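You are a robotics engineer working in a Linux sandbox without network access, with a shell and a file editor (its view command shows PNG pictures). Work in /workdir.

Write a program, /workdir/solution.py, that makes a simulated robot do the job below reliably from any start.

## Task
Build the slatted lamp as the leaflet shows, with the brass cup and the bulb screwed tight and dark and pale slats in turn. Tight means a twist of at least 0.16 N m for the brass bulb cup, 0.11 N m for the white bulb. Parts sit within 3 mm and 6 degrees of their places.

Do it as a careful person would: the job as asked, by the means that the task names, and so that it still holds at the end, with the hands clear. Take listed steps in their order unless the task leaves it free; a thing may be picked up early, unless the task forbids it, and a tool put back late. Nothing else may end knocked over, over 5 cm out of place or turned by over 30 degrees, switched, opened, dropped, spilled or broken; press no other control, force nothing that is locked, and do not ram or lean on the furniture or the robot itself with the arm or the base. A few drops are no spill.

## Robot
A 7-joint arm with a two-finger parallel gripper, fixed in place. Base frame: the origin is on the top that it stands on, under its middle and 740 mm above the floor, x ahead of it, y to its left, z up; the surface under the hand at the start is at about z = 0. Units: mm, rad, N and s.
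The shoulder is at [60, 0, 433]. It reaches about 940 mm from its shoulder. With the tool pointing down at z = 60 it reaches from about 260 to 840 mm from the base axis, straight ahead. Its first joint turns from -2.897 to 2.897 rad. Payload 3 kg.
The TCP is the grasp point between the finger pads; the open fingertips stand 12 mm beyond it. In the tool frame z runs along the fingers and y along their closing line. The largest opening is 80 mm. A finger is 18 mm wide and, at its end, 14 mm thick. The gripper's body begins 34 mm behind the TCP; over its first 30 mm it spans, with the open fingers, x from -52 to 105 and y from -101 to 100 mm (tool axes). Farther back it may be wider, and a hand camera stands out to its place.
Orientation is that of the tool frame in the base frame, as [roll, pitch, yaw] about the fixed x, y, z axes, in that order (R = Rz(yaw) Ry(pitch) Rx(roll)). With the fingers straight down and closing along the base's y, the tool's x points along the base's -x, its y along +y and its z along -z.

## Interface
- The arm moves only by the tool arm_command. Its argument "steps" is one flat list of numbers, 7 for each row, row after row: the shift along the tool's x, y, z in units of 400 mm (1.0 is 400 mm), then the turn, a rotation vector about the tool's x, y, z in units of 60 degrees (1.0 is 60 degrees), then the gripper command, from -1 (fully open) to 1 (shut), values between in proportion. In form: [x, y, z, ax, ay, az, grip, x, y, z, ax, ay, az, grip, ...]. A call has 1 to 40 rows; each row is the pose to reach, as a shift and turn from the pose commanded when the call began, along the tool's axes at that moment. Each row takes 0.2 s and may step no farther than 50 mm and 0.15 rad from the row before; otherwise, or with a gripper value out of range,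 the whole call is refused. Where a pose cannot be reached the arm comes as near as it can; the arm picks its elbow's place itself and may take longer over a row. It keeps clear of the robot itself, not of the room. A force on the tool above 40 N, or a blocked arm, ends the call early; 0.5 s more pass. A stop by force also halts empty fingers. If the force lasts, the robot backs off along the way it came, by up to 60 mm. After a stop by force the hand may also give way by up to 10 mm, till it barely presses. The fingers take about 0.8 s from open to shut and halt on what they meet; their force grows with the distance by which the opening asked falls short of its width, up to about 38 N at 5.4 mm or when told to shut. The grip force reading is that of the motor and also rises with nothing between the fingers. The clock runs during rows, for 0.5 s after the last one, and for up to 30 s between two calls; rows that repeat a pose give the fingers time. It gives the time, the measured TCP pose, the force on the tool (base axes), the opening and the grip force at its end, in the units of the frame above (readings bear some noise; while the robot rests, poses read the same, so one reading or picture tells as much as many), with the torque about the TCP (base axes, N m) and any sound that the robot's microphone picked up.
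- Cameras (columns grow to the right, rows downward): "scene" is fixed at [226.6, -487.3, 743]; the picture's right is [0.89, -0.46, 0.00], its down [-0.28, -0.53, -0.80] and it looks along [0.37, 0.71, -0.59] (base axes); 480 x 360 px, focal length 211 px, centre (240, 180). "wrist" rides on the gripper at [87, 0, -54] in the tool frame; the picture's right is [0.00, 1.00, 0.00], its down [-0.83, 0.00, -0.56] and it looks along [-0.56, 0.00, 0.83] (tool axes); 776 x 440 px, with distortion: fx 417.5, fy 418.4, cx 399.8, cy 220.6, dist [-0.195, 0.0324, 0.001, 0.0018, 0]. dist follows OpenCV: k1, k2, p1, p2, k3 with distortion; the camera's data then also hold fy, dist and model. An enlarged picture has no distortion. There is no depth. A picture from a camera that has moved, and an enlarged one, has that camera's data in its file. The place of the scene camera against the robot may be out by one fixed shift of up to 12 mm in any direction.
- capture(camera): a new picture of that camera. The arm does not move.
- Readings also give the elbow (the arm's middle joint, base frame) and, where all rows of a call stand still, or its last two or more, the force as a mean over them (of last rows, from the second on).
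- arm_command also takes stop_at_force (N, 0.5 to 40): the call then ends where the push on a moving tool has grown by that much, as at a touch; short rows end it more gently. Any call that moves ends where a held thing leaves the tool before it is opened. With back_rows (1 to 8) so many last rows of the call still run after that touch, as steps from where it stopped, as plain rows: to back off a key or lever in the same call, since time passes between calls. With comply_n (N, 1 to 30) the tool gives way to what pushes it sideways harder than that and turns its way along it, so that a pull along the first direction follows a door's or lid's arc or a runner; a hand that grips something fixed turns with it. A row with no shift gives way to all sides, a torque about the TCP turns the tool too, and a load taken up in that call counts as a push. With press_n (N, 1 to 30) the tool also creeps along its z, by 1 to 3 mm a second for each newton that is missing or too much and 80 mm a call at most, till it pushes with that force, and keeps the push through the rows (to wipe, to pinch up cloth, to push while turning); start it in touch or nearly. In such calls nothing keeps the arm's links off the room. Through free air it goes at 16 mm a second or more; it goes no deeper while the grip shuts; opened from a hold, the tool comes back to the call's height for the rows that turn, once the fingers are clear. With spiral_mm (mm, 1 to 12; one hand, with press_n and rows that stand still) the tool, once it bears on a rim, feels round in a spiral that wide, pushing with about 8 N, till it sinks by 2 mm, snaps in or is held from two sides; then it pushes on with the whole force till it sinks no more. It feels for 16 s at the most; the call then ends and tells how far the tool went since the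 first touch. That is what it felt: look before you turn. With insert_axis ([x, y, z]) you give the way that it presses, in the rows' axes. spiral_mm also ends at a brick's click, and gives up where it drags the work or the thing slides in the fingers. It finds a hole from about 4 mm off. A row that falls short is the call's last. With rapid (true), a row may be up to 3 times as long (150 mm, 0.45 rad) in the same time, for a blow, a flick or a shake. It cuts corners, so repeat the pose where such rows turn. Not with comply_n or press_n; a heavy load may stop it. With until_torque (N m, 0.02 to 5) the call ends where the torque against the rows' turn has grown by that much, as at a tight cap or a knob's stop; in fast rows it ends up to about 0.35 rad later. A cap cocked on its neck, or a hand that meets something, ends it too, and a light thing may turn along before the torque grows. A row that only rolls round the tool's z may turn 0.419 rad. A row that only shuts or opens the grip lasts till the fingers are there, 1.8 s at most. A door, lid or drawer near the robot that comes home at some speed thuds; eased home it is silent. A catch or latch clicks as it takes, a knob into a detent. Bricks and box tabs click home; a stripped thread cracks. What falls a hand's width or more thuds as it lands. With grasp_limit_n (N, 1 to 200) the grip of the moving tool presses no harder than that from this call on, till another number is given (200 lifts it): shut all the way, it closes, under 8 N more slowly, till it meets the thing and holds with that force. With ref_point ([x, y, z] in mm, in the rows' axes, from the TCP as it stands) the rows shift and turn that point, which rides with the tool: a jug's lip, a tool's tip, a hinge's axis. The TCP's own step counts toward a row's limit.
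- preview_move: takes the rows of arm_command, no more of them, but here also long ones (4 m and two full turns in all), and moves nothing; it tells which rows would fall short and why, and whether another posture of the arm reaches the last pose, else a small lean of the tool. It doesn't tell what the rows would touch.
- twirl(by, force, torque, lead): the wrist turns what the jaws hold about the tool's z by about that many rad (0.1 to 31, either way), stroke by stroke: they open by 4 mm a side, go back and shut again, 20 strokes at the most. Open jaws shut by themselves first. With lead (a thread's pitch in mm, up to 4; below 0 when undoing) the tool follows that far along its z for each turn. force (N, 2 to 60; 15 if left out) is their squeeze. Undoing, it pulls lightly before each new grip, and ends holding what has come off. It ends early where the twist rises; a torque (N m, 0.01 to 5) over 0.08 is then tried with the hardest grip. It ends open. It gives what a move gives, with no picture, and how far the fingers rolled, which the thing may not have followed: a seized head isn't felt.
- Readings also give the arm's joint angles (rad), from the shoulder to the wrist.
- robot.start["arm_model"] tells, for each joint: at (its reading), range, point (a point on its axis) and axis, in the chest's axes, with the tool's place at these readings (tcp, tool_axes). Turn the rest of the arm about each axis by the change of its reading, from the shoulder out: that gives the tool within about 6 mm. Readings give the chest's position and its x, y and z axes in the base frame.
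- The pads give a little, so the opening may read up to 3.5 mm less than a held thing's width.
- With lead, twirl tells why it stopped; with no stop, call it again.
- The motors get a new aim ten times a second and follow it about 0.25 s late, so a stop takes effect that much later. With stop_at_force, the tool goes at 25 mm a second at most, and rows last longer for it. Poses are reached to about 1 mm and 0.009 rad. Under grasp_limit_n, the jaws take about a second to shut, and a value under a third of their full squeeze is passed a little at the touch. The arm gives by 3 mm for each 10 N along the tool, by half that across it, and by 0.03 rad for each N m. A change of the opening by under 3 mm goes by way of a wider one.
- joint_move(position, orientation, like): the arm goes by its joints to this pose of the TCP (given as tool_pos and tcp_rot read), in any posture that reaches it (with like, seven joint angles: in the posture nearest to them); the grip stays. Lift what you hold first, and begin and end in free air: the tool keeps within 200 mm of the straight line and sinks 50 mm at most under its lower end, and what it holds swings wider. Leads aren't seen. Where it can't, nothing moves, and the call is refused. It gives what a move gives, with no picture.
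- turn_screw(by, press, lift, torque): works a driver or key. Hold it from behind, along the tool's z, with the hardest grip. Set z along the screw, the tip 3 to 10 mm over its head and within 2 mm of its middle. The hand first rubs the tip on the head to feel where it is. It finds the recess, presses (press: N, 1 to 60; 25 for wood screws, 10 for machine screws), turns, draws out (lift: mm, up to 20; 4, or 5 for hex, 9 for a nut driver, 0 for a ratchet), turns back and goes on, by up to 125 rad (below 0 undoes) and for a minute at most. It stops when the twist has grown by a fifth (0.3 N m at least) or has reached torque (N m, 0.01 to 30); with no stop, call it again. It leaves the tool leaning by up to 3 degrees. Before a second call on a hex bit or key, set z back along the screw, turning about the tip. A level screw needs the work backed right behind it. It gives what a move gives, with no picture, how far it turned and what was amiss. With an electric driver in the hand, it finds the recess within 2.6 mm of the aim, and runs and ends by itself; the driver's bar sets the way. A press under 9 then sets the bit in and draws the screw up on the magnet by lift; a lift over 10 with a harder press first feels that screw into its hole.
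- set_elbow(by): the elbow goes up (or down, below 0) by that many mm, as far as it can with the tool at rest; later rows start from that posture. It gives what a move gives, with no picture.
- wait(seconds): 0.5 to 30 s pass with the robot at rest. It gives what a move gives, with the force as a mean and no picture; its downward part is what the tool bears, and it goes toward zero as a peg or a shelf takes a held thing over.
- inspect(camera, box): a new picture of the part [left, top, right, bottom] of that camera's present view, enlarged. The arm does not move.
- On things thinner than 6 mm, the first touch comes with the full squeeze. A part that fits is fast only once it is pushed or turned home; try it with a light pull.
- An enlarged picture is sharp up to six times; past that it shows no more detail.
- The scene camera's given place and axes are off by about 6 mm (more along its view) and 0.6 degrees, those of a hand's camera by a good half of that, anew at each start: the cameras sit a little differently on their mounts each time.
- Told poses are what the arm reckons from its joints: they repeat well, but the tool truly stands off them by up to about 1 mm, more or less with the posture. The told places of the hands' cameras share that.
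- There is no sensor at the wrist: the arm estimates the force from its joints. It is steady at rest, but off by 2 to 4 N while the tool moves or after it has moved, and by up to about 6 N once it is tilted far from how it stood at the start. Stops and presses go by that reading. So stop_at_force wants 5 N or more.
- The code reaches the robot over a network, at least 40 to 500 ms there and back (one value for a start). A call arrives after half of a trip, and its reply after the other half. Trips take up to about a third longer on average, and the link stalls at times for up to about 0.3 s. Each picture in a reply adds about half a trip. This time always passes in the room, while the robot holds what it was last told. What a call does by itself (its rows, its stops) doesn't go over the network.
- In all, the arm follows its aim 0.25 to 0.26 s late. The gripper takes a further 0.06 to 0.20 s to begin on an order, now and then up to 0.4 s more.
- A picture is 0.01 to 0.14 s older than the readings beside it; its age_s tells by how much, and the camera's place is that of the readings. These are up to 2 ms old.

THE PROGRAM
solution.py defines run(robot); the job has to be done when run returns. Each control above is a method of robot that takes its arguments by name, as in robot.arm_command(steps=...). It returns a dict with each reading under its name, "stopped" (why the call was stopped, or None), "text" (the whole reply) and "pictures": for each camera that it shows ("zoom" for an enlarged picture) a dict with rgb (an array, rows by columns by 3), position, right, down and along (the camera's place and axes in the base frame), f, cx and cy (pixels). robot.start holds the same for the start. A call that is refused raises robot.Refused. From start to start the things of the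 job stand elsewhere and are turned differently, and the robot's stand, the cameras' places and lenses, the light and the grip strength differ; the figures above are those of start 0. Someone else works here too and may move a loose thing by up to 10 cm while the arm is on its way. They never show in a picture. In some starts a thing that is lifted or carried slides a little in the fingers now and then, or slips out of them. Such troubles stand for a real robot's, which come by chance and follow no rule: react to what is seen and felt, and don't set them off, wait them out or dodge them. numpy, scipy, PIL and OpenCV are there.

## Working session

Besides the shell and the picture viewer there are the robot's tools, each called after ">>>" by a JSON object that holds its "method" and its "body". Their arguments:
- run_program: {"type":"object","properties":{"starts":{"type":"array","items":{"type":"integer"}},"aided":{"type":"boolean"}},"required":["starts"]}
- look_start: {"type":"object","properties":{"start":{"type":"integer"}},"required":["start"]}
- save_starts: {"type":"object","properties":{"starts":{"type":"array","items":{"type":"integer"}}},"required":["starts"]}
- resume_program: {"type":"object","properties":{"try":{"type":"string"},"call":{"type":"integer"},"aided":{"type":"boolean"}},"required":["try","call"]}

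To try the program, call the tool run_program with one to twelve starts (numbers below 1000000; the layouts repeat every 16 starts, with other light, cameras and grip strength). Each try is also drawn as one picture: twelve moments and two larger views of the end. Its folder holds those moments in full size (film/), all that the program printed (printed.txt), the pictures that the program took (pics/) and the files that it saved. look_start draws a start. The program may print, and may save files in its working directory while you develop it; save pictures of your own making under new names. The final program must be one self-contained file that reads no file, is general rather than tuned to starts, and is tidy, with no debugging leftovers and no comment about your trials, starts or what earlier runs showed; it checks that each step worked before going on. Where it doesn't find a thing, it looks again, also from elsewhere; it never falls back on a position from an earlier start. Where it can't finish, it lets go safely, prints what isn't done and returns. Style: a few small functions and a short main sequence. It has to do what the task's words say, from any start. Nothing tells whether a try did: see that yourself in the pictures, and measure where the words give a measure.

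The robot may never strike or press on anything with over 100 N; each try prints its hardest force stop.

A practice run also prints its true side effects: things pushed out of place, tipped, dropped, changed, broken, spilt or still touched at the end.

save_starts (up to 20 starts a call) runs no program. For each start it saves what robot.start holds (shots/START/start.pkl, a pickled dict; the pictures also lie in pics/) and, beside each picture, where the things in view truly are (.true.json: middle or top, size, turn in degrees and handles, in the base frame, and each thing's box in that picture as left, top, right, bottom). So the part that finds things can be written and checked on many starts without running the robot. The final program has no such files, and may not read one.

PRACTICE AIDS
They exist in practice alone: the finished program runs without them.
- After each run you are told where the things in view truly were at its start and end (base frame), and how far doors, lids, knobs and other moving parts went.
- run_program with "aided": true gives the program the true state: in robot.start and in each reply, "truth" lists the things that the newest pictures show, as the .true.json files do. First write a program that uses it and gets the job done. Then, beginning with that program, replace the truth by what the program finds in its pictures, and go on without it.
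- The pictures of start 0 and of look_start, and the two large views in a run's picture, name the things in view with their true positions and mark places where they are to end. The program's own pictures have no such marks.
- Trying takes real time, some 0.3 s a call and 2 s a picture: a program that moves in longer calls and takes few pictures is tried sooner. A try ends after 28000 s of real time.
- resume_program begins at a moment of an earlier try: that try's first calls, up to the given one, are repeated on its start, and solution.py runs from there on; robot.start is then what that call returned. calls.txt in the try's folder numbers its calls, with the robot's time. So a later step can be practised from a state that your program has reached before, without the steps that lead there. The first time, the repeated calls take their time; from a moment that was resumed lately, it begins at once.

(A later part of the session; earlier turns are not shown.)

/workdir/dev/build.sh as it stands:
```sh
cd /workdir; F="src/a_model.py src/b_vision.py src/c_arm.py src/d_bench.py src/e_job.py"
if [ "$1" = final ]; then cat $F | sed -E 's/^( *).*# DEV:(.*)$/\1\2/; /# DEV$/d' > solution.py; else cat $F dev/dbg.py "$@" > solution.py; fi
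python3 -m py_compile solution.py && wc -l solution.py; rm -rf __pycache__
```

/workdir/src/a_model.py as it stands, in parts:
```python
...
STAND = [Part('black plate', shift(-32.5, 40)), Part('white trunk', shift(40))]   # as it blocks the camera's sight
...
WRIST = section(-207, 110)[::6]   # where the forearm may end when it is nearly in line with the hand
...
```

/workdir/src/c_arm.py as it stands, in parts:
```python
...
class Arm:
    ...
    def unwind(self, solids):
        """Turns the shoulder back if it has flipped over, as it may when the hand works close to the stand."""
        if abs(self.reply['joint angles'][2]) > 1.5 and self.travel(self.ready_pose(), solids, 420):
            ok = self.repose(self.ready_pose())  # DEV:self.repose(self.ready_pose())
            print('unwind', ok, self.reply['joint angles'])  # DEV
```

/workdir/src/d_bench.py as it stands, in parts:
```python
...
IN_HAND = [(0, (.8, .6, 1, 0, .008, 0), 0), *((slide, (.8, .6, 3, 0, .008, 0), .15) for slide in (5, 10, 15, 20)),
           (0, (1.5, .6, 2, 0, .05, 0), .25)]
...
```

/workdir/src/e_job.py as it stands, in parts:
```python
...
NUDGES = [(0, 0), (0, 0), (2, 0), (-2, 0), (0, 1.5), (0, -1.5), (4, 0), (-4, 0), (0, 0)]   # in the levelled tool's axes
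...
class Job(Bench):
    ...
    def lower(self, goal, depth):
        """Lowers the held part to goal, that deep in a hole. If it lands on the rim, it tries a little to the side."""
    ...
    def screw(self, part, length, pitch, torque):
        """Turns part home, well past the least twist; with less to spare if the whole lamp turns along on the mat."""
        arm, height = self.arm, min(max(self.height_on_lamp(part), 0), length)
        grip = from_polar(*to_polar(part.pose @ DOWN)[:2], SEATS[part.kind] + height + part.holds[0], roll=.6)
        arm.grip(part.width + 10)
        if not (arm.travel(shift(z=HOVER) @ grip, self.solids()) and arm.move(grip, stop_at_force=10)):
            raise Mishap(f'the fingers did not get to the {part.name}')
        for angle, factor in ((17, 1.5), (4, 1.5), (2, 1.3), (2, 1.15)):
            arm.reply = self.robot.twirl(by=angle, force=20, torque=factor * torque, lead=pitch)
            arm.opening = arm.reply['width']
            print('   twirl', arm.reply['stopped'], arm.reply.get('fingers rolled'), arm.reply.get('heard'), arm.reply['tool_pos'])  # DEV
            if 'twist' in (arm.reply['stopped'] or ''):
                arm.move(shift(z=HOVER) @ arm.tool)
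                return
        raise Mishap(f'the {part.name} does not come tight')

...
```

```bash
cd /workdir && tail -22 /tmp/bash_jobs.1000/28abbfbb693c/stdout | cut -c1-330; sed -i 's/((17, 1.5), (4, 1.5)/((18, 1.5), (4, 1.5)/' src/e_job.py
```

```text
--
208 436.7 s arm_command
209 504.5 s twirl
210 528.5 s twirl
211 529.5 s arm_command
212 529.5 s capture
0 79 300 co[r820 t24 w56] ba di sp hu[r824 t24 w32] cu[r443 t8 w30] bu w w w[r402 t0 w30] w[r249 t16 w8] m m m m <The lamp is built.>
2 74 280 co ba di[r519 t8 w50] sp hu cu bu w w w w[r264 t8 w8] m m m m[r286 t8 w8] <The lamp is built.>
4 79 299 co ba[r232 t8 w49] di sp hu cu bu w w w w[r638 t8 w8] m m m[r679 t8 w8] m[r827 t16 w8] <The lamp is built.>
6 80 301 co ba di sp hu[r782 t8 w32] cu bu w w w w[r249 t16 w8] m m m m <The lamp is built.>
8 80 316 fo[r305 t8 w10] [353. -85.]=>[435.  55.] co ba di sp hu[r792 t8 w32] cu[r800 t8 w30] bu w w w w[r238 t16 w8] m m m m[r273 t8 w8] <The lamp is built.>
10 78 303 co ba di sp hu[r824 t24 w32] cu bu w w w[r257 t8 w8] w[r166 t40 w30] m m[r247 t16 w8] m[r229 t16 w8] m[r202 t32 w8] <The lamp is built.>
12 79 318 fo [571. 189.]=>[475. -25.] co ba di sp hu[r193 t24 w32] cu bu w w w[r817 t8 w8] w[r849 t24 w8] m m m m[r873 t40 w8] <The lamp is built.>
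14 79 288 co[r450 t8 w56] ba di sp hu cu bu w w w w[r264 t8 w8] m m m m <The lamp is built.>
1 84 296 co ba di[r613 t8 w50] sp[r810 t16 w40] hu[r790 t8 w32] cu bu w w w w[r195 t24 w8] m m m[r251 t8 w8] m[r239 t16 w8] <The lamp is built.>
3 84 321 co ba di[r222 t16 w50] sp hu cu bu w w w[r271 t8 w8] w[r213 t32 w30] m m m[r238 t16 w8] m[r218 t16 w8] <The lamp is built.>
5 79 284 co[r550 t8 w56] ba di sp hu[r843 t32 w32] cu[r465 t8 w30] bu[r590 t8 w44] w w w w m m m m <The lamp is built.>
7 78 281 co[r507 t8 w56] ba di sp hu cu bu w w w w m m m m <The lamp is built.>
9 80 314 co ba di sp[r118 t48 w40] hu cu bu w w w w m m m m[r609 t48 w8] <The lamp is built.>
11 78 297 co ba di sp hu cu[r803 t8 w30] bu w w w w m m m m <The lamp is built.>
13 76 289 co ba di[r364 t8 w50] sp hu cu bu w w w[r324 t8 w8] w[r256 t8 w8] m m m[r267 t8 w8] m[r382 t16 w8] <The lamp is built.>
15 79 291 co[r580 t8 w56] ba di[r831 t24 w50] sp[r639 t8 w40] hu[r809 t16 w32] cu bu w w w[r264 t8 w8] w[r357 t8 w8] m m m[r410 t8 w8] m <The lamp is built.>
```

```bash
cd /workdir && bash dev/build.sh
```

```text
1406 solution.py
```

>>> {"method": "run_program", "body": {"starts": [201,208,212,223,225,226,227,230,231,234,236,237], "aided": true}}

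```text
start 201: the program ran to its end; ended at 1476 s after 814 calls; force stops 0; side effects: none; picture: runs/035_start201/film.png
truly, at the start (base frame, mm): weighted lamp foot middle [492.0, 471.0, 94.0], turned 176.0 degrees; walnut cone middle [388.0, 65.0, 14.0], turned -121.0 degrees; maple ball middle [119.0, 287.0, 20.0], turned -67.0 degrees; red disc middle [497.0, 124.0, 8.0], turned 175.0 degrees; cherry spool middle [158.0, 66.0, 16.0], turned 3.0 degrees; slotted hub middle [-7.0, 283.0, 12.0], turned 108.0 degrees; walnut slat middle [540.0, 305.0, 62.0], turned 0.0 degrees; maple slat middle [660.0, 305.0, 62.0], turned 0.0 degrees; walnut slat middle [600.0, 375.0, 62.0], turned 0.0 degrees; maple slat middle [600.0, 305.0, 62.0], turned 0.0 degrees; walnut slat middle [720.0, 305.0, 62.0], turned 0.0 degrees; maple slat middle [540.0, 375.0, 62.0], turned 0.0 degrees; walnut slat middle [660.0, 375.0, 62.0], turned 0.0 degrees; maple slat middle [720.0, 375.0, 62.0], turned 0.0 degrees; brass bulb cup middle [346.0, 191.0, 24.0], turned 23.0 degrees; white bulb middle [376.0, 318.0, 40.0], turned 29.0 degrees
truly, at the end (base frame, mm): weighted lamp foot middle [492.0, 471.0, 94.0], turned 176.0 degrees; walnut cone middle [492.0, 471.0, 48.0], turned -75.0 degrees; red disc middle [492.0, 471.0, 109.0], turned -157.0 degrees; cherry spool middle [159.0, 118.0, 16.0], turned 11.0 degrees; slotted hub middle [-7.0, 283.0, 12.0], turned 108.0 degrees; walnut slat middle [540.0, 305.0, 62.0], turned 0.0 degrees; maple slat middle [660.0, 305.0, 62.0], turned 0.0 degrees; walnut slat middle [600.0, 375.0, 62.0], turned 0.0 degrees; maple slat middle [600.0, 305.0, 62.0], turned 0.0 degrees; walnut slat middle [720.0, 305.0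, 62.0], turned 0.0 degrees; maple slat middle [540.0, 375.0, 62.0], turned 0.0 degrees; walnut slat middle [660.0, 375.0, 62.0], turned 0.0 degrees; maple slat middle [720.0, 375.0, 62.0], turned 0.0 degrees; brass bulb cup middle [346.0, 191.0, 24.0], turned 23.0 degrees; white bulb middle [376.0, 318.0, 40.0], turned 29.0 degrees
249 the cherry spool is not where it was
308 the cherry spool is not where it was
466 the cherry spool is out of reach
609 the cherry spool is out of reach
748 the cherry spool is out of reach
882 the cherry spool is out of reach
1019 the cherry spool is out of reach
1165 the cherry spool is out of reach
1306 the cherry spool is out of reach
1442 the cherry spool is out of reach
1476 Not in place: cherry spool, birch hub, brass cup, white bulb, walnut slat, walnut slat, walnut slat, walnut slat, maple slat, maple slat, maple slat, maple slat

start 208: the program ran to its end; ended at 651 s after 290 calls; force stops 0; side effects: none; picture: runs/035_start208/film.png
truly, at the start (base frame, mm): weighted lamp foot middle [337.0, 274.0, 94.0], turned 102.0 degrees; walnut cone middle [764.0, 421.0, 14.0], turned -52.0 degrees; maple ball middle [625.0, 89.0, 20.0], turned -80.0 degrees; red disc middle [543.0, 473.0, 8.0], turned -15.0 degrees; cherry spool middle [565.0, 263.0, 16.0], turned -47.0 degrees; slotted hub middle [664.0, 560.0, 12.0], turned 67.0 degrees; walnut slat middle [435.0, 145.0, 62.0], turned -135.0 degrees; maple slat middle [350.0, 60.0, 62.0], turned -135.0 degrees; walnut slat middle [442.0, 53.0, 62.0], turned -135.0 degrees; maple slat middle [392.0, 103.0, 62.0], turned -135.0 degrees; walnut slat middle [308.0, 18.0, 62.0], turned -135.0 degrees; maple slat middle [484.0, 96.0, 62.0], turned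 -135.0 degrees; walnut slat middle [400.0, 11.0, 62.0], turned -135.0 degrees; maple slat middle [357.0, -32.0, 62.0], turned -135.0 degrees; brass bulb cup middle [501.0, 47.0, 24.0], turned 69.0 degrees; white bulb middle [569.0, 380.0, 40.0], turned -139.0 degrees
truly, at the end (base frame, mm): weighted lamp foot middle [337.0, 274.0, 94.0], turned 102.0 degrees; walnut cone middle [337.0, 273.0, 48.0], turned -67.0 degrees; maple ball middle [337.0, 274.0, 81.0], turned -51.0 degrees; red disc middle [337.0, 274.0, 109.0], turned -20.0 degrees; cherry spool middle [336.0, 274.0, 133.0], turned -35.0 degrees; slotted hub middle [745.0, 576.0, 12.0], turned 69.0 degrees; walnut slat middle [435.0, 145.0, 62.0], turned -135.0 degrees; maple slat middle [350.0, 60.0, 62.0], turned -135.0 degrees; walnut slat middle [442.0, 53.0, 62.0], turned -135.0 degrees; maple slat middle [392.0, 103.0, 62.0], turned -135.0 degrees; walnut slat middle [308.0, 18.0, 62.0], turned -135.0 degrees; maple slat middle [484.0, 96.0, 62.0], turned -135.0 degrees; walnut slat middle [400.0, 11.0, 62.0], turned -135.0 degrees; maple slat middle [357.0, -32.0, 62.0], turned -135.0 degrees; brass bulb cup middle [501.0, 47.0, 24.0], turned 69.0 degrees; white bulb middle [569.0, 380.0, 40.0], turned -139.0 degrees
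241 nudge (0, 0) -1.9 [-1.5, 1.1, 0.3]
254 the birch hub is not where it was
273 the birch hub is out of reach
320 the birch hub is out of reach
359 the birch hub is out of reach
397 the birch hub is out of reach
440 the birch hub is out of reach
484 the birch hub is out of reach
522 the birch hub is out of reach
566 the birch hub is out of reach
606 the birch hub is out of reach
651 Not in place: birch hub, brass cup, white bulb, walnut slat, walnut slat, walnut slat, walnut slat, maple slat, maple slat, maple slat, maple slat

start 212: the program ran to its end; ended at 713 s after 367 calls; force stops 0; side effects: none; picture: runs/035_start212/film.png
truly, at the start (base frame, mm): weighted lamp foot middle [442.0, 333.0, 94.0], turned -177.0 degrees; walnut cone middle [183.0, 283.0, 14.0], turned 176.0 degrees; maple ball middle [242.0, 144.0, 20.0], turned 85.0 degrees; red disc middle [347.0, 486.0, 8.0], turned -55.0 degrees; cherry spool middle [392.0, 142.0, 16.0], turned 112.0 degrees; slotted hub middle [80.0, 390.0, 12.0], turned -87.0 degrees; walnut slat middle [590.0, 355.0, 62.0], turned 0.0 degrees; maple slat middle [710.0, 355.0, 62.0], turned 0.0 degrees; walnut slat middle [650.0, 425.0, 62.0], turned 0.0 degrees; maple slat middle [650.0, 355.0, 62.0], turned 0.0 degrees; walnut slat middle [770.0, 355.0, 62.0], turned 0.0 degrees; maple slat middle [590.0, 425.0, 62.0], turned 0.0 degrees; walnut slat middle [710.0, 425.0, 62.0], turned 0.0 degrees; maple slat middle [770.0, 425.0, 62.0], turned 0.0 degrees; brass bulb cup middle [216.0, 433.0, 24.0], turned -153.0 degrees; white bulb middle [438.0, 524.0, 40.0], turned 30.0 degrees
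truly, at the end (base frame, mm): weighted lamp foot middle [442.0, 333.0, 94.0], turned 176.0 degrees; walnut cone middle [443.0, 332.0, 47.0], turned 138.0 degrees; slotted hub middle [442.0, 333.0, 161.0], turned -129.0 degrees; walnut slat middle [473.0, 370.0, 207.0], turned -39.0 degrees; maple slat middle [448.0, 285.0, 207.0], turned 6.0 degrees; walnut slat middle [405.0, 363.0, 207.0], turned 51.0 degrees; maple slat middle [438.0, 380.0, 207.0], turned 6.0 degrees; walnut slat middle [412.0, 296.0, 207.0], turned -39.0 degrees; maple slat middle [394.0, 327.0, 207.0], turned 96.0 degrees; walnut slat middle [480.0, 303.0, 207.0], turned 51.0 degrees; maple slat middle [490.0, 338.0, 207.0], turned 96.0 degrees; brass bulb cup middle [442.0, 333.0, 196.0], turned 151.0 degrees; white bulb middle [442.0, 333.0, 237.0], turned 30.0 degrees
209 nudge (0, 0) -1.8 [-2.4, -0.1, 1.9]
677 slid maple slat [0.7, 0.79, 0.35, 0.56, 0.42, 0.44] [-0.1 -0.4 -2. ] [ 0.1  0.  -0. ]
713 The lamp is built.

start 223: the program ran to its end; ended at 774 s after 371 calls; force stops 0; side effects: none; picture: runs/035_start223/film.png
truly, at the start (base frame, mm): weighted lamp foot middle [420.0, -254.0, 94.0], turned 12.0 degrees; walnut cone middle [562.0, -291.0, 14.0], turned -106.0 degrees; maple ball middle [345.0, -61.0, 20.0], turned -20.0 degrees; red disc middle [826.0, -324.0, 8.0], turned 36.0 degrees; cherry spool middle [563.0, -394.0, 16.0], turned 54.0 degrees; slotted hub middle [848.0, -183.0, 12.0], turned 25.0 degrees; walnut slat middle [310.0, -255.0, 62.0], turned 180.0 degrees; maple slat middle [190.0, -255.0, 62.0], turned 180.0 degrees; walnut slat middle [250.0, -325.0, 62.0], turned 180.0 degrees; maple slat middle [250.0, -255.0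, 62.0], turned 180.0 degrees; walnut slat middle [130.0, -255.0, 62.0], turned 180.0 degrees; maple slat middle [310.0, -325.0, 62.0], turned 180.0 degrees; walnut slat middle [190.0, -325.0, 62.0], turned 180.0 degrees; maple slat middle [130.0, -325.0, 62.0], turned 180.0 degrees; brass bulb cup middle [663.0, -209.0, 24.0], turned 62.0 degrees; white bulb middle [613.0, -28.0, 40.0], turned 99.0 degrees
truly, at the end (base frame, mm): weighted lamp foot middle [419.0, -253.0, 94.0], turned 9.0 degrees; walnut cone middle [419.0, -253.0, 47.0], turned -108.0 degrees; slotted hub middle [419.0, -253.0, 161.0], turned 10.0 degrees; walnut slat middle [372.0, -261.0, 207.0], turned 99.0 degrees; maple slat middle [447.0, -214.0, 207.0], turned 145.0 degrees; walnut slat middle [427.0, -300.0, 207.0], turned -170.0 degrees; maple slat middle [380.0, -225.0, 207.0], turned -125.0 degrees; walnut slat middle [466.0, -245.0, 207.0], turned -80.0 degrees; maple slat middle [391.0, -292.0, 207.0], turned 145.0 degrees; walnut slat middle [411.0, -206.0, 207.0], turned -170.0 degrees; maple slat middle [458.0, -280.0, 207.0], turned -125.0 degrees; brass bulb cup middle [419.0, -253.0, 196.0], turned 22.0 degrees; white bulb middle [419.0, -253.0, 237.0], turned 72.0 degrees
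194 slid red disc [0.64, 0.49, 0.26, 0.23, 0.17, 0.66] [1.5 0.3 0.3] [ 1.9  3.3 -0. ]
198 nudge (0, 0) 38.5 [-0.4, 0.0, -0.8]
203 nudge (2, 0) 39.3 [0.5, 1.1, 1.2]
208 nudge (-2, 0) 12.9 [2.6, -1.0, -1.0]
276 nudge (0, 0) 0.1 [-1.0, 1.6, 4.0]
774 The lamp is built.

start 225: the program ran to its end; ended at 807 s after 378 calls; force stops 0; side effects: none; picture: runs/035_start225/film.png
truly, at the start (base frame, mm): weighted lamp foot middle [47.0, 460.0, 94.0], turned -130.0 degrees; walnut cone middle [351.0, 304.0, 14.0], turned 2.0 degrees; maple ball middle [350.0, 525.0, 20.0], turned 139.0 degrees; red disc middle [86.0, 612.0, 8.0], turned 41.0 degrees; cherry spool middle [199.0, 798.0, 16.0], turned -10.0 degrees; slotted hub middle [80.0, 790.0, 12.0], turned 64.0 degrees; walnut slat middle [205.0, 310.0, 62.0], turned -90.0 degrees; maple slat middle [205.0, 190.0, 62.0], turned -90.0 degrees; walnut slat middle [275.0, 250.0, 62.0], turned -90.0 degrees; maple slat middle [205.0, 250.0, 62.0], turned -90.0 degrees; walnut slat middle [205.0, 130.0, 62.0], turned -90.0 degrees; maple slat middle [275.0, 310.0, 62.0], turned -90.0 degrees; walnut slat middle [275.0, 190.0, 62.0], turned -90.0 degrees; maple slat middle [275.0, 130.0, 62.0], turned -90.0 degrees; brass bulb cup middle [231.0, 514.0, 24.0], turned -48.0 degrees; white bulb middle [193.0, 444.0, 40.0], turned -16.0 degrees
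truly, at the end (base frame, mm): weighted lamp foot middle [47.0, 460.0, 94.0], turned -135.0 degrees; walnut cone middle [47.0, 460.0, 47.0], turned 26.0 degrees; maple ball middle [47.0, 459.0, 81.0], turned 162.0 degrees; slotted hub middle [47.0, 459.0, 161.0], turned 48.0 degrees; walnut slat middle [95.0, 461.0, 207.0], turned -88.0 degrees; maple slat middle [82.0, 427.0, 207.0], turned -133.0 degrees; walnut slat middle [-1.0, 457.0, 207.0], turned -88.0 degrees; maple slat middle [79.0, 495.0, 207.0], turned -43.0 degrees; walnut slat middle [49.0, 412.0, 207.0], turned -177.0 degrees; maple slat middle [15.0, 424.0, 207.0], turned -43.0 degrees; walnut slat middle [45.0, 507.0, 207.0], turned 2.0 degrees; maple slat middle [12.0, 492.0, 207.0], turned -133.0 degrees; brass bulb cup middle [47.0, 460.0, 196.0], turned -54.0 degrees; white bulb middle [47.0, 460.0, 237.0], turned 2.0 degrees
794 slid maple slat [0.6, 0.62, 0.59, 0.49, 0.15, 0.35] [ 1.  -0.1 -2.1] [ 0.2 -0.2  0. ]
807 The lamp is built.

start 226: the program ran to its end; ended at 817 s after 404 calls; force stops 0; side effects: none; picture: runs/035_start226/film.png
truly, at the start (base frame, mm): weighted lamp foot middle [419.0, -84.0, 94.0], turned -84.0 degrees; walnut cone middle [537.0, -430.0, 14.0], turned 160.0 degrees; maple ball middle [524.0, -221.0, 20.0], turned 152.0 degrees; red disc middle [559.0, -144.0, 8.0], turned -165.0 degrees; cherry spool middle [453.0, -387.0, 16.0], turned -148.0 degrees; slotted hub middle [729.0, -149.0, 12.0], turned -119.0 degrees; walnut slat middle [310.0, -255.0, 62.0], turned 180.0 degrees; maple slat middle [190.0, -255.0, 62.0], turned 180.0 degrees; walnut slat middle [250.0, -325.0, 62.0], turned 180.0 degrees; maple slat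 middle [250.0, -255.0, 62.0], turned 180.0 degrees; walnut slat middle [130.0, -255.0, 62.0], turned 180.0 degrees; maple slat middle [310.0, -325.0, 62.0], turned 180.0 degrees; walnut slat middle [190.0, -325.0, 62.0], turned 180.0 degrees; maple slat middle [130.0, -325.0, 62.0], turned 180.0 degrees; brass bulb cup middle [610.0, -252.0, 24.0], turned 7.0 degrees; white bulb middle [411.0, -247.0, 40.0], turned 132.0 degrees
truly, at the end (base frame, mm): weighted lamp foot middle [419.0, -84.0, 94.0], turned -91.0 degrees; walnut cone middle [418.0, -84.0, 47.0], turned 180.0 degrees; maple ball middle [419.0, -84.0, 81.0], turned 159.0 degrees; red disc middle [419.0, -84.0, 109.0], turned -177.0 degrees; slotted hub middle [419.0, -84.0, 161.0], turned -128.0 degrees; walnut slat middle [389.0, -122.0, 207.0], turned 142.0 degrees; maple slat middle [371.0, -90.0, 207.0], turned 97.0 degrees; walnut slat middle [457.0, -113.0, 207.0], turned -128.0 degrees; maple slat middle [413.0, -37.0, 207.0], turned -173.0 degrees; walnut slat middle [381.0, -54.0, 207.0], turned -128.0 degrees; maple slat middle [425.0, -132.0, 207.0], turned -173.0 degrees; walnut slat middle [448.0, -46.0, 207.0], turned 142.0 degrees; maple slat middle [466.0, -78.0, 207.0], turned -83.0 degrees; brass bulb cup middle [419.0, -84.0, 196.0], turned -4.0 degrees; white bulb middle [419.0, -84.0, 237.0], turned 164.0 degrees
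229 nudge (0, 0) 42.1 [0.6, -1.6, 0.1]
236 nudge (2, 0) -1.4 [0.9, -2.0, 0.4]
249 the birch hub is not where it was
808 slid maple slat [0.71, 0.84, 0.49, 0.38, 0.84, 0.67] [-2.2  0.5 -2.2] [ 0.7  0.1 -0. ]
817 The lamp is built.

start 227: the program ran to its end; ended at 763 s after 385 calls; force stops 0; side effects: none; picture: runs/035_start227/film.png
truly, at the start (base frame, mm): weighted lamp foot middle [335.0, 246.0, 94.0], turned 155.0 degrees; walnut cone middle [469.0, 113.0, 14.0], turned -154.0 degrees; maple ball middle [460.0, 408.0, 20.0], turned -33.0 degrees; red disc middle [250.0, 115.0, 8.0], turned 111.0 degrees; cherry spool middle [505.0, 307.0, 16.0], turned 26.0 degrees; slotted hub middle [676.0, 428.0, 12.0], turned 93.0 degrees; walnut slat middle [329.0, -32.0, 62.0], turned -135.0 degrees; maple slat middle [244.0, -117.0, 62.0], turned -135.0 degrees; walnut slat middle [336.0, -124.0, 62.0], turned -135.0 degrees; maple slat middle [286.0, -74.0, 62.0], turned -135.0 degrees; walnut slat middle [202.0, -159.0, 62.0], turned -135.0 degrees; maple slat middle [378.0, -81.0, 62.0], turned -135.0 degrees; walnut slat middle [293.0, -166.0, 62.0], turned -135.0 degrees; maple slat middle [251.0, -209.0, 62.0], turned -135.0 degrees; brass bulb cup middle [525.0, 209.0, 24.0], turned 70.0 degrees; white bulb middle [395.0, 1.0, 40.0], turned -103.0 degrees
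truly, at the end (base frame, mm): weighted lamp foot middle [335.0, 246.0, 94.0], turned 155.0 degrees; walnut cone middle [335.0, 246.0, 47.0], turned -127.0 degrees; maple ball middle [335.0, 246.0, 81.0], turned -37.0 degrees; red disc middle [335.0, 246.0, 109.0], turned 172.0 degrees; slotted hub middle [335.0, 246.0, 161.0], turned 104.0 degrees; walnut slat middle [289.0, 234.0, 207.0], turned -76.0 degrees; maple slat middle [311.0, 204.0, 207.0], turned 149.0 degrees; walnut slat middle [381.0, 258.0, 207.0], turned -76.0 degrees; maple slat middle [293.0, 271.0, 207.0], turned -121.0 degrees; walnut slat middle [323.0, 293.0, 207.0], turned 14.0 degrees; maple slat middle [359.0, 287.0, 207.0], turned -31.0 degrees; walnut slat middle [346.0, 199.0, 207.0], turned -166.0 degrees; maple slat middle [376.0, 221.0, 207.0], turned -121.0 degrees; brass bulb cup middle [335.0, 246.0, 196.0], turned 65.0 degrees; white bulb middle [335.0, 246.0, 237.0], turned -63.0 degrees
218 nudge (0, 0) -1.9 [-0.3, -0.2, 0.3]
763 The lamp is built.

start 230: the program ran to its end; ended at 707 s after 309 calls; force stops 0; side effects: none; picture: runs/035_start230/film.png
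truly, at the start (base frame, mm): weighted lamp foot middle [375.0, 367.0, 94.0], turned -151.0 degrees; walnut cone middle [563.0, 65.0, 14.0], turned -39.0 degrees; maple ball middle [563.0, 305.0, 20.0], turned 4.0 degrees; red disc middle [468.0, 523.0, 8.0], turned 79.0 degrees; cherry spool middle [635.0, 272.0, 16.0], turned -154.0 degrees; slotted hub middle [712.0, 431.0, 12.0], turned 128.0 degrees; walnut slat middle [435.0, 145.0, 62.0], turned -135.0 degrees; maple slat middle [350.0, 60.0, 62.0], turned -135.0 degrees; walnut slat middle [442.0, 53.0, 62.0], turned -135.0 degrees; maple slat middle [392.0, 103.0, 62.0], turned -135.0 degrees; walnut slat middle [308.0, 18.0, 62.0], turned -135.0 degrees; maple slat middle [484.0, 95.0, 62.0], turned -135.0 degrees; walnut slat middle [400.0, 11.0, 62.0], turned -135.0 degrees; maple slat middle [357.0, -32.0, 62.0], turned -135.0 degrees; brass bulb cup middle [641.0, 90.0, 24.0], turned 155.0 degrees; white bulb middle [560.0, 582.0, 40.0], turned 131.0 degrees
truly, at the end (base frame, mm): weighted lamp foot middle [375.0, 367.0, 94.0], turned -155.0 degrees; walnut cone middle [375.0, 367.0, 47.0], turned -26.0 degrees; maple ball middle [375.0, 366.0, 81.0], turned 9.0 degrees; red disc middle [375.0, 366.0, 109.0], turned 81.0 degrees; slotted hub middle [375.0, 367.0, 161.0], turned 132.0 degrees; walnut slat middle [435.0, 145.0, 62.0], turned -135.0 degrees; maple slat middle [350.0, 60.0, 62.0], turned -135.0 degrees; walnut slat middle [442.0, 53.0, 62.0], turned -135.0 degrees; maple slat middle [392.0, 103.0, 62.0], turned -135.0 degrees; walnut slat middle [308.0, 18.0, 62.0], turned -135.0 degrees; maple slat middle [484.0, 95.0, 62.0], turned -135.0 degrees; walnut slat middle [400.0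, 11.0, 62.0], turned -135.0 degrees; maple slat middle [357.0, -32.0, 62.0], turned -135.0 degrees; brass bulb cup middle [375.0, 367.0, 196.0], turned 177.0 degrees; white bulb middle [569.0, 661.0, 17.0], turned 161.0 degrees
413 the white bulb is not where it was
438 the white bulb is out of reach
474 the white bulb is out of reach
504 the white bulb is out of reach
535 the white bulb is out of reach
561 the white bulb is out of reach
589 the white bulb is out of reach
616 the white bulb is out of reach
648 the white bulb is out of reach
675 the white bulb is out of reach
707 Not in place: white bulb, walnut slat, walnut slat, walnut slat, walnut slat, maple slat, maple slat, maple slat, maple slat

start 231: the program ran to its end; ended at 827 s after 436 calls; force stops 0; side effects: none; picture: runs/035_start231/film.png
truly, at the start (base frame, mm): weighted lamp foot middle [498.0, -275.0, 94.0], turned -175.0 degrees; walnut cone middle [304.0, -444.0, 14.0], turned 136.0 degrees; maple ball middle [522.0, -500.0, 20.0], turned -45.0 degrees; red disc middle [522.0, -146.0, 8.0], turned -54.0 degrees; cherry spool middle [356.0, -228.0, 16.0], turned 19.0 degrees; slotted hub middle [757.0, -180.0, 12.0], turned 138.0 degrees; walnut slat middle [310.0, -305.0, 62.0], turned 180.0 degrees; maple slat middle [190.0, -305.0, 62.0], turned 180.0 degrees; walnut slat middle [250.0, -375.0, 62.0], turned 180.0 degrees; maple slat middle [250.0, -305.0, 62.0], turned 180.0 degrees; walnut slat middle [130.0, -305.0, 62.0], turned 180.0 degrees; maple slat middle [310.0, -375.0, 62.0], turned 180.0 degrees; walnut slat middle [190.0, -375.0, 62.0], turned 180.0 degrees; maple slat middle [130.0, -375.0, 62.0], turned 180.0 degrees; brass bulb cup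 middle [331.0, -98.0, 24.0], turned 32.0 degrees; white bulb middle [612.0, -147.0, 40.0], turned -33.0 degrees
truly, at the end (base frame, mm): weighted lamp foot middle [496.0, -274.0, 94.0], turned -178.0 degrees; walnut cone middle [496.0, -275.0, 47.0], turned 115.0 degrees; maple ball middle [496.0, -274.0, 81.0], turned -35.0 degrees; slotted hub middle [496.0, -275.0, 161.0], turned 116.0 degrees; walnut slat middle [479.0, -320.0, 207.0], turned 161.0 degrees; maple slat middle [190.0, -305.0, 62.0], turned 180.0 degrees; walnut slat middle [451.0, -258.0, 207.0], turned -109.0 degrees; maple slat middle [250.0, -305.0, 62.0], turned 180.0 degrees; walnut slat middle [511.0, -229.0, 207.0], turned 161.0 degrees; maple slat middle [310.0, -375.0, 62.0], turned 180.0 degrees; walnut slat middle [541.0, -290.0, 207.0], turned -109.0 degrees; maple slat middle [322.0, -456.0, 4.0], turned -46.0 degrees; brass bulb cup middle [496.0, -274.0, 196.0], turned 1.0 degrees; white bulb middle [496.0, -274.0, 237.0], turned -41.0 degrees
183 the cherry spool is not where it was
268 nudge (0, 0) 0.0 [-0.6, -0.2, 2.4]
661 slid maple slat [0.69, 0.33, 0.5, 0.72, 0.06, 0.44] [ -0.8   0.2 -12.7] [-0.1  0.2 -0. ]
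687 the maple slat is not on the lamp
822 the maple slat is nowhere to be seen
827 Not in place: maple slat, maple slat, maple slat, maple slat

start 234: the program ran to its end; ended at 1510 s after 726 calls; force stops 0; side effects: none; picture: runs/035_start234/film.png
truly, at the start (base frame, mm): weighted lamp foot middle [45.0, 369.0, 94.0], turned 129.0 degrees; walnut cone middle [117.0, 696.0, 14.0], turned 125.0 degrees; maple ball middle [325.0, 422.0, 20.0], turned -148.0 degrees; red disc middle [223.0, 405.0, 8.0], turned 174.0 degrees; cherry spool middle [187.0, 475.0, 16.0], turned 50.0 degrees; slotted hub middle [156.0, 818.0, 12.0], turned -172.0 degrees; walnut slat middle [205.0, 260.0, 62.0], turned -90.0 degrees; maple slat middle [205.0, 140.0, 62.0], turned -90.0 degrees; walnut slat middle [275.0, 200.0, 62.0], turned -90.0 degrees; maple slat middle [205.0, 200.0, 62.0], turned -90.0 degrees; walnut slat middle [205.0, 80.0, 62.0], turned -90.0 degrees; maple slat middle [275.0, 260.0, 62.0], turned -90.0 degrees; walnut slat middle [275.0, 140.0, 62.0], turned -90.0 degrees; maple slat middle [275.0, 80.0, 62.0], turned -90.0 degrees; brass bulb cup middle [400.0, 412.0, 24.0], turned -99.0 degrees; white bulb middle [69.0, 550.0, 40.0], turned -116.0 degrees
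truly, at the end (base frame, mm): weighted lamp foot middle [-8.0, 411.0, 94.0], turned 128.0 degrees; walnut cone middle [-8.0, 412.0, 47.0], turned -151.0 degrees; maple ball middle [-8.0, 411.0, 81.0], turned -68.0 degrees; red disc middle [-8.0, 411.0, 109.0], turned -155.0 degrees; slotted hub middle [-8.0, 411.0, 161.0], turned -151.0 degrees; walnut slat middle [34.0, 434.0, 207.0], turned -61.0 degrees; maple slat middle [6.0, 458.0, 207.0], turned -17.0 degrees; walnut slat middle [-50.0, 389.0, 207.0], turned -62.0 degrees; maple slat middle [255.0, 209.0, 20.0], turned -87.0 degrees; walnut slat middle [15.0, 369.0, 207.0], turned -152.0 degrees; maple slat middle [-22.0, 365.0, 207.0], turned -17.0 degrees; walnut slat middle [-30.0, 453.0, 207.0], turned 29.0 degrees; maple slat middle [38.0, 398.0, 207.0], turned -107.0 degrees; brass bulb cup middle [-8.0, 411.0, 196.0], turned -76.0 degrees; white bulb middle [-8.0, 411.0, 237.0], turned -94.0 degrees
142 the oak foot is not where it was
216 stop stopped in row 9: the held thing left the tool; the commanded pose is  thud False [236.5, 426.4, 239.6] tilt 1 [-0.6, -1.8, -1.0] [1.988, 0.134, -0.784, 2.531, 0.168, 0.515, 0.342]
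216 the maple ball has left the fingers
858 nudge (0, 0) 0.9 [-0.5, -2.5, 0.9]
880 stop stopped in row 1: the held thing left the tool; the commanded pose is  None False [206.0, 199.7, 158.3] tilt 16 [-2.8, -1.5, 1.0] [0.405, -0.01, 0.538, 3.011, -0.435, 0.398, -0.206]
880 the maple slat has left the fingers
1076 the maple slat is out of reach
1169 the maple slat is out of reach
1287 the maple slat is out of reach
1318 the maple slat is out of reach
1341 the maple slat is out of reach
1372 the maple slat is out of reach
1396 the maple slat is out of reach
1427 the maple slat is out of reach
1451 the maple slat is out of reach
1482 the maple slat is out of reach
1510 Not in place: maple slat

start 236: the program ran to its end; ended at 552 s after 352 calls; force stops 0; side effects: none; picture: runs/035_start236/film.png
truly, at the start (base frame, mm): weighted lamp foot middle [571.0, 189.0, 94.0], turned 0.0 degrees; walnut cone middle [367.0, 141.0, 14.0], turned -125.0 degrees; maple ball middle [439.0, 255.0, 20.0], turned -156.0 degrees; red disc middle [526.0, 334.0, 8.0], turned -1.0 degrees; cherry spool middle [301.0, 338.0, 16.0], turned 97.0 degrees; slotted hub middle [234.0, 84.0, 12.0], turned -64.0 degrees; walnut slat middle [690.0, 255.0, 62.0], turned 0.0 degrees; maple slat middle [810.0, 255.0, 62.0], turned 0.0 degrees; walnut slat middle [750.0, 325.0, 62.0], turned 0.0 degrees; maple slat middle [750.0, 255.0, 62.0], turned 0.0 degrees; walnut slat middle [870.0, 255.0, 62.0], turned 0.0 degrees; maple slat middle [690.0, 325.0, 62.0], turned 0.0 degrees; walnut slat middle [810.0, 325.0, 62.0], turned 0.0 degrees; maple slat middle [870.0, 325.0, 62.0], turned 0.0 degrees; brass bulb cup middle [632.0, 65.0, 24.0], turned 83.0 degrees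; white bulb middle [426.0, 359.0, 40.0], turned -109.0 degrees
truly, at the end (base frame, mm): weighted lamp foot middle [475.0, -25.0, 94.0], turned 1.0 degrees; walnut cone middle [475.0, -26.0, 48.0], turned -156.0 degrees; maple ball middle [475.0, -26.0, 81.0], turned 168.0 degrees; red disc middle [475.0, -25.0, 109.0], turned -141.0 degrees; cherry spool middle [475.0, -25.0, 133.0], turned 39.0 degrees; slotted hub middle [716.0, -106.0, 12.0], turned -168.0 degrees; walnut slat middle [690.0, 255.0, 62.0], turned 0.0 degrees; maple slat middle [810.0, 255.0, 62.0], turned 0.0 degrees; walnut slat middle [750.0, 325.0, 62.0], turned 0.0 degrees; maple slat middle [750.0, 255.0, 62.0], turned 0.0 degrees; walnut slat middle [870.0, 255.0, 62.0], turned 0.0 degrees; maple slat middle [690.0, 325.0, 62.0], turned 0.0 degrees; walnut slat middle [810.0, 325.0, 62.0], turned 0.0 degrees; maple slat middle [870.0, 325.0, 62.0], turned 0.0 degrees; brass bulb cup middle [632.0, 65.0, 24.0], turned 83.0 degrees; white bulb middle [426.0, 359.0, 40.0], turned -109.0 degrees
106 the oak foot is not where it was
229 stop stopped in row 7: the held thing left the tool; the commanded pose is  thud False [523.3, 312.9, 239.7] tilt 0 [-1.6, 1.2, -0.6] [0.136, 0.354, 0.456, 2.185, -0.26, 0.649, -1.29]
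229 the red disc has left the fingers
343 the oak foot is not where it was
524 the oak foot is nowhere to be seen
552 Not in place: birch hub, brass cup, white bulb, walnut slat, walnut slat, walnut slat, walnut slat, maple slat, maple slat, maple slat, maple slat

start 237: the program ran to its end; ended at 768 s after 411 calls; force stops 0; side effects: none; picture: runs/035_start237/film.png
truly, at the start (base frame, mm): weighted lamp foot middle [369.0, -313.0, 94.0], turned -86.0 degrees; walnut cone middle [564.0, -261.0, 14.0], turned 94.0 degrees; maple ball middle [680.0, -264.0, 20.0], turned -144.0 degrees; red disc middle [375.0, -183.0, 8.0], turned 144.0 degrees; cherry spool middle [478.0, -34.0, 16.0], turned 26.0 degrees; slotted hub middle [622.0, -27.0, 12.0], turned -136.0 degrees; walnut slat middle [260.0, -255.0, 62.0], turned 180.0 degrees; maple slat middle [140.0, -255.0, 62.0], turned 180.0 degrees; walnut slat middle [200.0, -325.0, 62.0], turned 180.0 degrees; maple slat middle [200.0, -255.0, 62.0], turned 180.0 degrees; walnut slat middle [80.0, -255.0, 62.0], turned 180.0 degrees; maple slat middle [260.0, -325.0, 62.0], turned 180.0 degrees; walnut slat middle [140.0, -325.0, 62.0], turned 180.0 degrees; maple slat middle [80.0, -325.0, 62.0], turned 180.0 degrees; brass bulb cup middle [503.0, -127.0, 24.0], turned -174.0 degrees; white bulb middle [521.0, -426.0, 40.0], turned -13.0 degrees
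truly, at the end (base frame, mm): weighted lamp foot middle [369.0, -313.0, 94.0], turned -89.0 degrees; walnut cone middle [369.0, -314.0, 47.0], turned -2.0 degrees; maple ball middle [369.0, -313.0, 81.0], turned 177.0 degrees; red disc middle [369.0, -313.0, 109.0], turned 122.0 degrees; slotted hub middle [369.0, -313.0, 161.0], turned 171.0 degrees; walnut slat middle [330.0, -341.0, 207.0], turned 127.0 degrees; maple slat middle [377.0, -266.0, 207.0], turned 171.0 degrees; walnut slat middle [398.0, -352.0, 207.0], turned -144.0 degrees; maple slat middle [361.0, -360.0, 207.0], turned 171.0 degrees; walnut slat middle [408.0, -285.0, 207.0], turned 126.0 degrees; maple slat middle [322.0, -306.0, 207.0], turned -99.0 degrees; walnut slat middle [341.0, -274.0, 207.0], turned -144.0 degrees; maple slat middle [417.0, -320.0, 207.0], turned -98.0 degrees; brass bulb cup middle [369.0, -313.0, 196.0], turned 136.0 degrees; white bulb middle [369.0, -313.0, 237.0], turned -26.0 degrees
187 nudge (0, 0) -2.6 [1.5, 0.7, 0.1]
221 nudge (0, 0) -1.6 [2.8, 2.4, 1.2]
734 nudge (0, 0) 12.5 [0.8, 1.8, 1.1]
738 nudge (2, 0) 12.3 [0.9, 2.3, 0.5]
743 nudge (-2, 0) 11.9 [0.2, 2.5, 1.1]
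747 nudge (0, 1.5) 12.0 [0.9, 1.5, 0.7]
752 nudge (0, -1.5) 12.2 [-1.2, 1.4, 0.5]
758 nudge (4, 0) 12.5 [-1.1, 1.0, 1.8]
764 nudge (-4, 0) -0.7 [0.3, 1.0, 1.2]
767 The lamp is built.
```

```bash
cd /workdir; F='hand \|base \|lower '; sed -n '/calib/,$p' runs/035_start236/all.txt | grep -v "$F" | cut -c1-170; echo; sed -n '/ 65[0-9]\.. #/,$p' runs/035_start231/all.txt | cut -c1-190; echo;  sed -n '/ 87[0-9]\.. #/,$p' runs/035_start234/all.txt | cut -c1-170 | head -40
```

```text
  82.1 #13    calib [2.4 1.8 1.3] [ 1.8  0.7 -1.6] (73, np.float64(0.630159293612989))
 106.2 #14    look oak foot 0.17 [-1.9 -0.3 -0. ]
 106.2 #14 the oak foot is not where it was
 124.7 #18    locate oak foot 0.234 (array([513. , 188.2,   0. ]), 0)
 142.5 #19    look oak foot 0.92 [-0.1 -0.1  0.1]
 147.0 #19    pick oak foot True reach 490 tilt 0 w 10.1 24.7 q [ 0.1  0.4  0.3  2.4 -0.3  0.4  0.1]
 160.6 #20    look walnut cone 0.96 [0.6 0.4 0.1]
 165.4 #20    pick walnut cone True reach 337 tilt 0 w 55.1 25.0 q [ 0.6  0.8 -0.3  2.6 -0.8 -0.3  1.2]
 170.2 #21    lamp 0.94 [-0.4  0.1]
 171.3 #22    lamp 0.94 [-0.1 -0.2]
 177.9 #22    stop None thud False [473.9, -24.9, 160.6] tilt 1 [-1.0, 1.9, 0.3] [-0.487, 0.26, 0.358, 2.648, -0.312, 0.272, 0.686]
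 179.0 #23    lamp 0.9 [-0.   0.2]
 179.0 #23    seat walnut cone 0.95 [ 0.3 -0.  -0. ]
 190.2 #24    look maple ball 0.97 [ 0.2 -0.1  0.2]
 195.3 #24    pick maple ball True reach 455 tilt 0 w 48.2 25.1 q [ 0.3  0.8  0.2  2.3 -0.9  0.1  0.4]
 200.4 #25    lamp 0.89 [-0.  -0.2]
 201.5 #26    lamp 0.92 [-0.2 -0. ]
 207.7 #27    lamp 0.95 [-0.  -0.1]
 207.7 #27    seat maple ball 0.98 [ 0.1 -0.2  0.5]
 219.1 #28    look red disc 0.94 [0.6 0.4 0. ]
 224.2 #28    pick red disc True reach 573 tilt 0 w 48.6 24.9 q [ 0.1  1.   0.5  1.9 -0.9  0.5 -0.9]
 229.3 #28 stop stopped in row 7: the held thing left the tool; the commanded pose is  thud False [523.3, 312.9, 239.7] tilt 0 [-1.6, 1.2, -0.6] [0.136, 0.354, 0.456, 2.1
 229.3 #28 the red disc has left the fingers
 250.9 #32    locate red disc 0.53 (array([591.4, 389.6,  -0.6]), 1)
 250.9 #32    locate red disc 0.512 (array([591.6, 389.6,  15.4]), 179)
 271.2 #33    look red disc 0.9 [ 0.2 -0.3 -0.1]
 276.3 #33    pick red disc True reach 659 tilt 0 w 46.8 25.3 q [ 0.2  1.1  0.4  1.6 -0.7  0.6 -0.9]
 283.5 #34    lamp 0.96 [ 0.4 -0. ]
 284.7 #35    lamp 0.96 [0.  0.1]
 292.3 #36    lamp 0.95 [ 0.3 -0. ]
 292.3 #36    seat red disc 1.0 [ 0.1 -0.1  0.3]
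 304.6 #37    look cherry spool 0.92 [0.3 0.3 0.2]
 309.5 #37    pick cherry spool True reach 414 tilt 0 w 38.2 25.3 q [ 0.9  0.7 -0.   2.5 -0.5 -0.1  0.8]
 315.3 #38    lamp 0.95 [-0.5  0.7]
 316.4 #39    lamp 0.93 [ 0.2 -0.3]
 322.8 #40    lamp 0.92 [ 0.  -0.1]
 322.8 #40    seat cherry spool 0.96 [-0.3 -0.2  0.2]
 333.5 #41    look birch hub 0.95 [0.2 0.3 0. ]
 337.9 #41    pick birch hub True reach 192 tilt 24 w 31.7 24.9 q [ 0.4  0.6 -0.   2.9 -0.3  0.1  0.2]
 343.4 #42    lamp 0 [0. 0.]
 343.4 #42 the oak foot is not where it was
 359.8 #46    locate oak foot 0.0 (array([439.9,  32.8,   0. ]), 0)
 395.6 #53    locate oak foot 0.013 (array([473.8, -25.8,   0. ]), 0)
 418.9 #57    locate oak foot 0.001 (array([304.6, 483.2,   0. ]), 0)
 461.4 #66    locate oak foot 0.019 (array([473.5, -26.1,   0. ]), 0)
 485.3 #70    locate oak foot 0.001 (array([303.5, 484.9,   0. ]), 0)
 524.0 #78    locate oak foot 0.0 (array([476. ,  30.8,   0. ]), 0)
 524.0 #78 the oak foot is nowhere to be seen
 552.5 #79 Not in place: birch hub, brass cup, white bulb, walnut slat, walnut slat, walnut slat, walnut slat, maple slat, maple slat, maple slat, maple slat

 653.3 #66    pick maple slat True reach 382 tilt 0 w 7.4 41.8 q [-1.   0.4 -0.2  2.7  0.7  0.1 -1.9]
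 659.6 #67    lamp 0.89 [-0.3 -0. ]
 659.6 #67    base 0.89 [-0.  0.  0.]
 659.6 #67    hand maple slat [1.0, 0.85, 0.36, 0.54, 0.08, 0.75] [-0.1  0.2  0.2] [-0.  0.  0.]
 661.3 #68    lamp 0.91 [0.3 0.1]
 661.3 #68    base 0.93 [0. 0. 0.]
 661.3 #68 slid maple slat [0.69, 0.33, 0.5, 0.72, 0.06, 0.44] [ -0.8   0.2 -12.7] [-0.1  0.2 -0. ]
 666.0 #68    stop stopped in row 1: touch; the commanded pose now lies on the row's line None False [517.7, -317.3, 267.9] tilt 0 [0.3, -0.6, 2.1] 
 666.0 #68    lower (0, 0) -0.4 [0.3, -0.6, 2.1]
 667.2 #68    stop None thud, thud False [517.7, -317.3, 267.8] tilt 0 [0.4, -0.8, 1.8] [-0.321, 0.267, -0.286, 2.192, 0.119, 0.693, -1.141]
 668.1 #69    lamp 0.88 [ 0.  -0.1]
 668.1 #69    seat maple slat 0.42 [-0.1 -1.1 -0.7]
 687.1 #73    seat maple slat 0.31 [-2.1 -2.6 -1.6]
 687.1 #73 the maple slat is not on the lamp
 703.1 #77    locate maple slat 0.14 (array([ 594.9, -653.5,   20.7]), 95)
 703.1 #77    locate maple slat 0.15 (array([ 478.4, -656.1,   17.1]), 91)
 722.5 #81    locate maple slat 0 False
 760.5 #90    locate maple slat 0.04 (array([752.9, 148.3,  12.4]), 88)
 785.8 #94    locate maple slat 0 False
 821.6 #103    locate maple slat 0.032 (array([ 335.9, -292.1,   20. ]), 89)
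 821.6 #103 the maple slat is nowhere to be seen
 827.2 #103 Not in place: maple slat, maple slat, maple slat, maple slat

 870.5 #75    look maple slat 0.9 [ 0.  -0.6 -0. ]
 876.1 #75    pick maple slat True reach 247 tilt 16 w 7.6 28.6 q [ 0.5  0.3  0.3  2.9 -0.9  0.3  0.2]
 879.6 #75 stop stopped in row 1: the held thing left the tool; the commanded pose is  None False [206.0, 199.7, 158.3] tilt 16 [-2.8, -1.5, 1.0] [0.405, -0.01, 0.538, 3.
 879.6 #75 the maple slat has left the fingers
 899.2 #79    locate maple slat 0.331 (array([197.9, 205.9,  19.7]), 90)
 899.2 #79    locate maple slat 0.044 (array([328.8, 212. ,  19.4]), 90)
 932.2 #79    pick maple slat False reach 413 tilt 14 w 18.0 0.1 q [ 1.1 -0.   0.2  2.5 -0.1  0.9 -3.4]
 944.9 #79    pick maple slat False reach 413 tilt 14 w 18.0 0.0 q [ 1.1 -0.   0.2  2.5 -0.1  0.9 -3.4]
 978.9 #80    look maple slat 0.95 [ 1.  -0.1  0. ]
 984.8 #80    pick maple slat True reach 203 tilt 32 w 29.2 29.3 q [ 0.7  0.2 -0.   2.9  0.7  0.6 -3.2]
 988.9 #81    hand maple slat [0.91, 0.76, 0.23, 0.24, -0.03, 0.66] [ 0.4  0.5 -0.3] [0.  0.1 0. ]
 994.9 #81    stop stopped in row 1: touch; the commanded pose now lies on the row's line None False [275.6, 260.0, 113.8] tilt 32 [1.6, -4.7, 2.0] 
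 994.9 #81    lower (0, 0) -0.3 [1.6, -4.7, 2.0]
1006.5 #82    look maple slat 0.97 [-0.4 -0.7 -0. ]
1012.1 #82    pick maple slat True reach 337 tilt 0 w 7.6 28.9 q [ 0.9  0.3  0.   2.8  0.2 -0.  -0.9]
1018.7 #83    lamp 0.89 [-0.1 -0.1]
1018.7 #83    base 0.89 [0. 0. 0.]
1018.7 #83    hand maple slat [0.99, 0.85, 0.71, 0.66, 0.67, 0.74] [-0.6  0.1  0.2] [-0.1 -0.2 -0. ]
1021.4 #84    lamp 0.85 [ 0.1 -0.1]
1021.4 #84    base 0.86 [0. 0. 0.]
1021.4 #84    hand maple slat [1.0, 0.83, 0.54, 0.63, 0.22, 0.75] [-0.5  0.4  0.1] [-0.  -0.1 -0. ]
1027.9 #84    stop stopped in row 1: touch; the commanded pose now lies on the row's line None False [5.7, 458.3, 255.6] tilt 0 [-1.5, -1.4, 1.4] 
1027.9 #84    lower (0, 0) 0.8 [-1.5, -1.4, 1.4]
1030.5 #85    lamp 0.87 [ 0.3 -0. ]
1030.5 #85    seat maple slat 0.99 [-0.1  0.2  0.9]
1050.6 #86    look maple slat 0.77 [-0.2 -0.7 -0. ]
1056.4 #86    pick maple slat True reach 230 tilt 24 w 7.6 29.0 q [ 0.7  0.2 -0.3  2.9 -1.1  0.3 -0. ]
1065.2 #87    lamp 0.89 [-0.5  0.1]
1065.2 #87    base 0.86 [-0. -0.  0.]
1065.2 #87    hand maple slat [1.0, 0.55, 0.75, 0.47, 0.13, 0.75] [ 0.1 -0.1  0.1] [-0.  0.  0.]
1067.8 #88    lamp 0.91 [-0.1 -0. ]
1067.8 #88    base 0.88 [ 0. -0.  0.]
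1067.8 #88    hand maple slat [0.99, 0.38, 0.75, 0.6, 0.01, 0.74] [-0.6 -0.4 -0. ] [-0.1  0.  -0. ]
1073.1 #88    stop stopped in row 1: touch; the commanded pose now lies on the row's line None False [38.2, 398.1, 257.9] tilt 23 [0.6, -4.0, 1.2] 
1073.1 #88    lower (0, 0) 0.8 [0.6, -4.0, 1.2]
1075.6 #89    lamp 0.89 [0. 0.]
1075.6 #89    seat maple slat 0.99 [-0.2 -0.3  0.9]
1075.6 #89    pick maple slat False reach 399 tilt 23 w 16.6 0.1 q [ 1.1 -0.   0.5  2.4  0.1  1.1  0.2]
1075.6 #89    pick maple slat False reach 399 tilt 23 w 16.6 0.1 q [ 1.1 -0.   0.5  2.4  0.1  1.1  0.2]
1075.6 #89 the maple slat is out of reach
```

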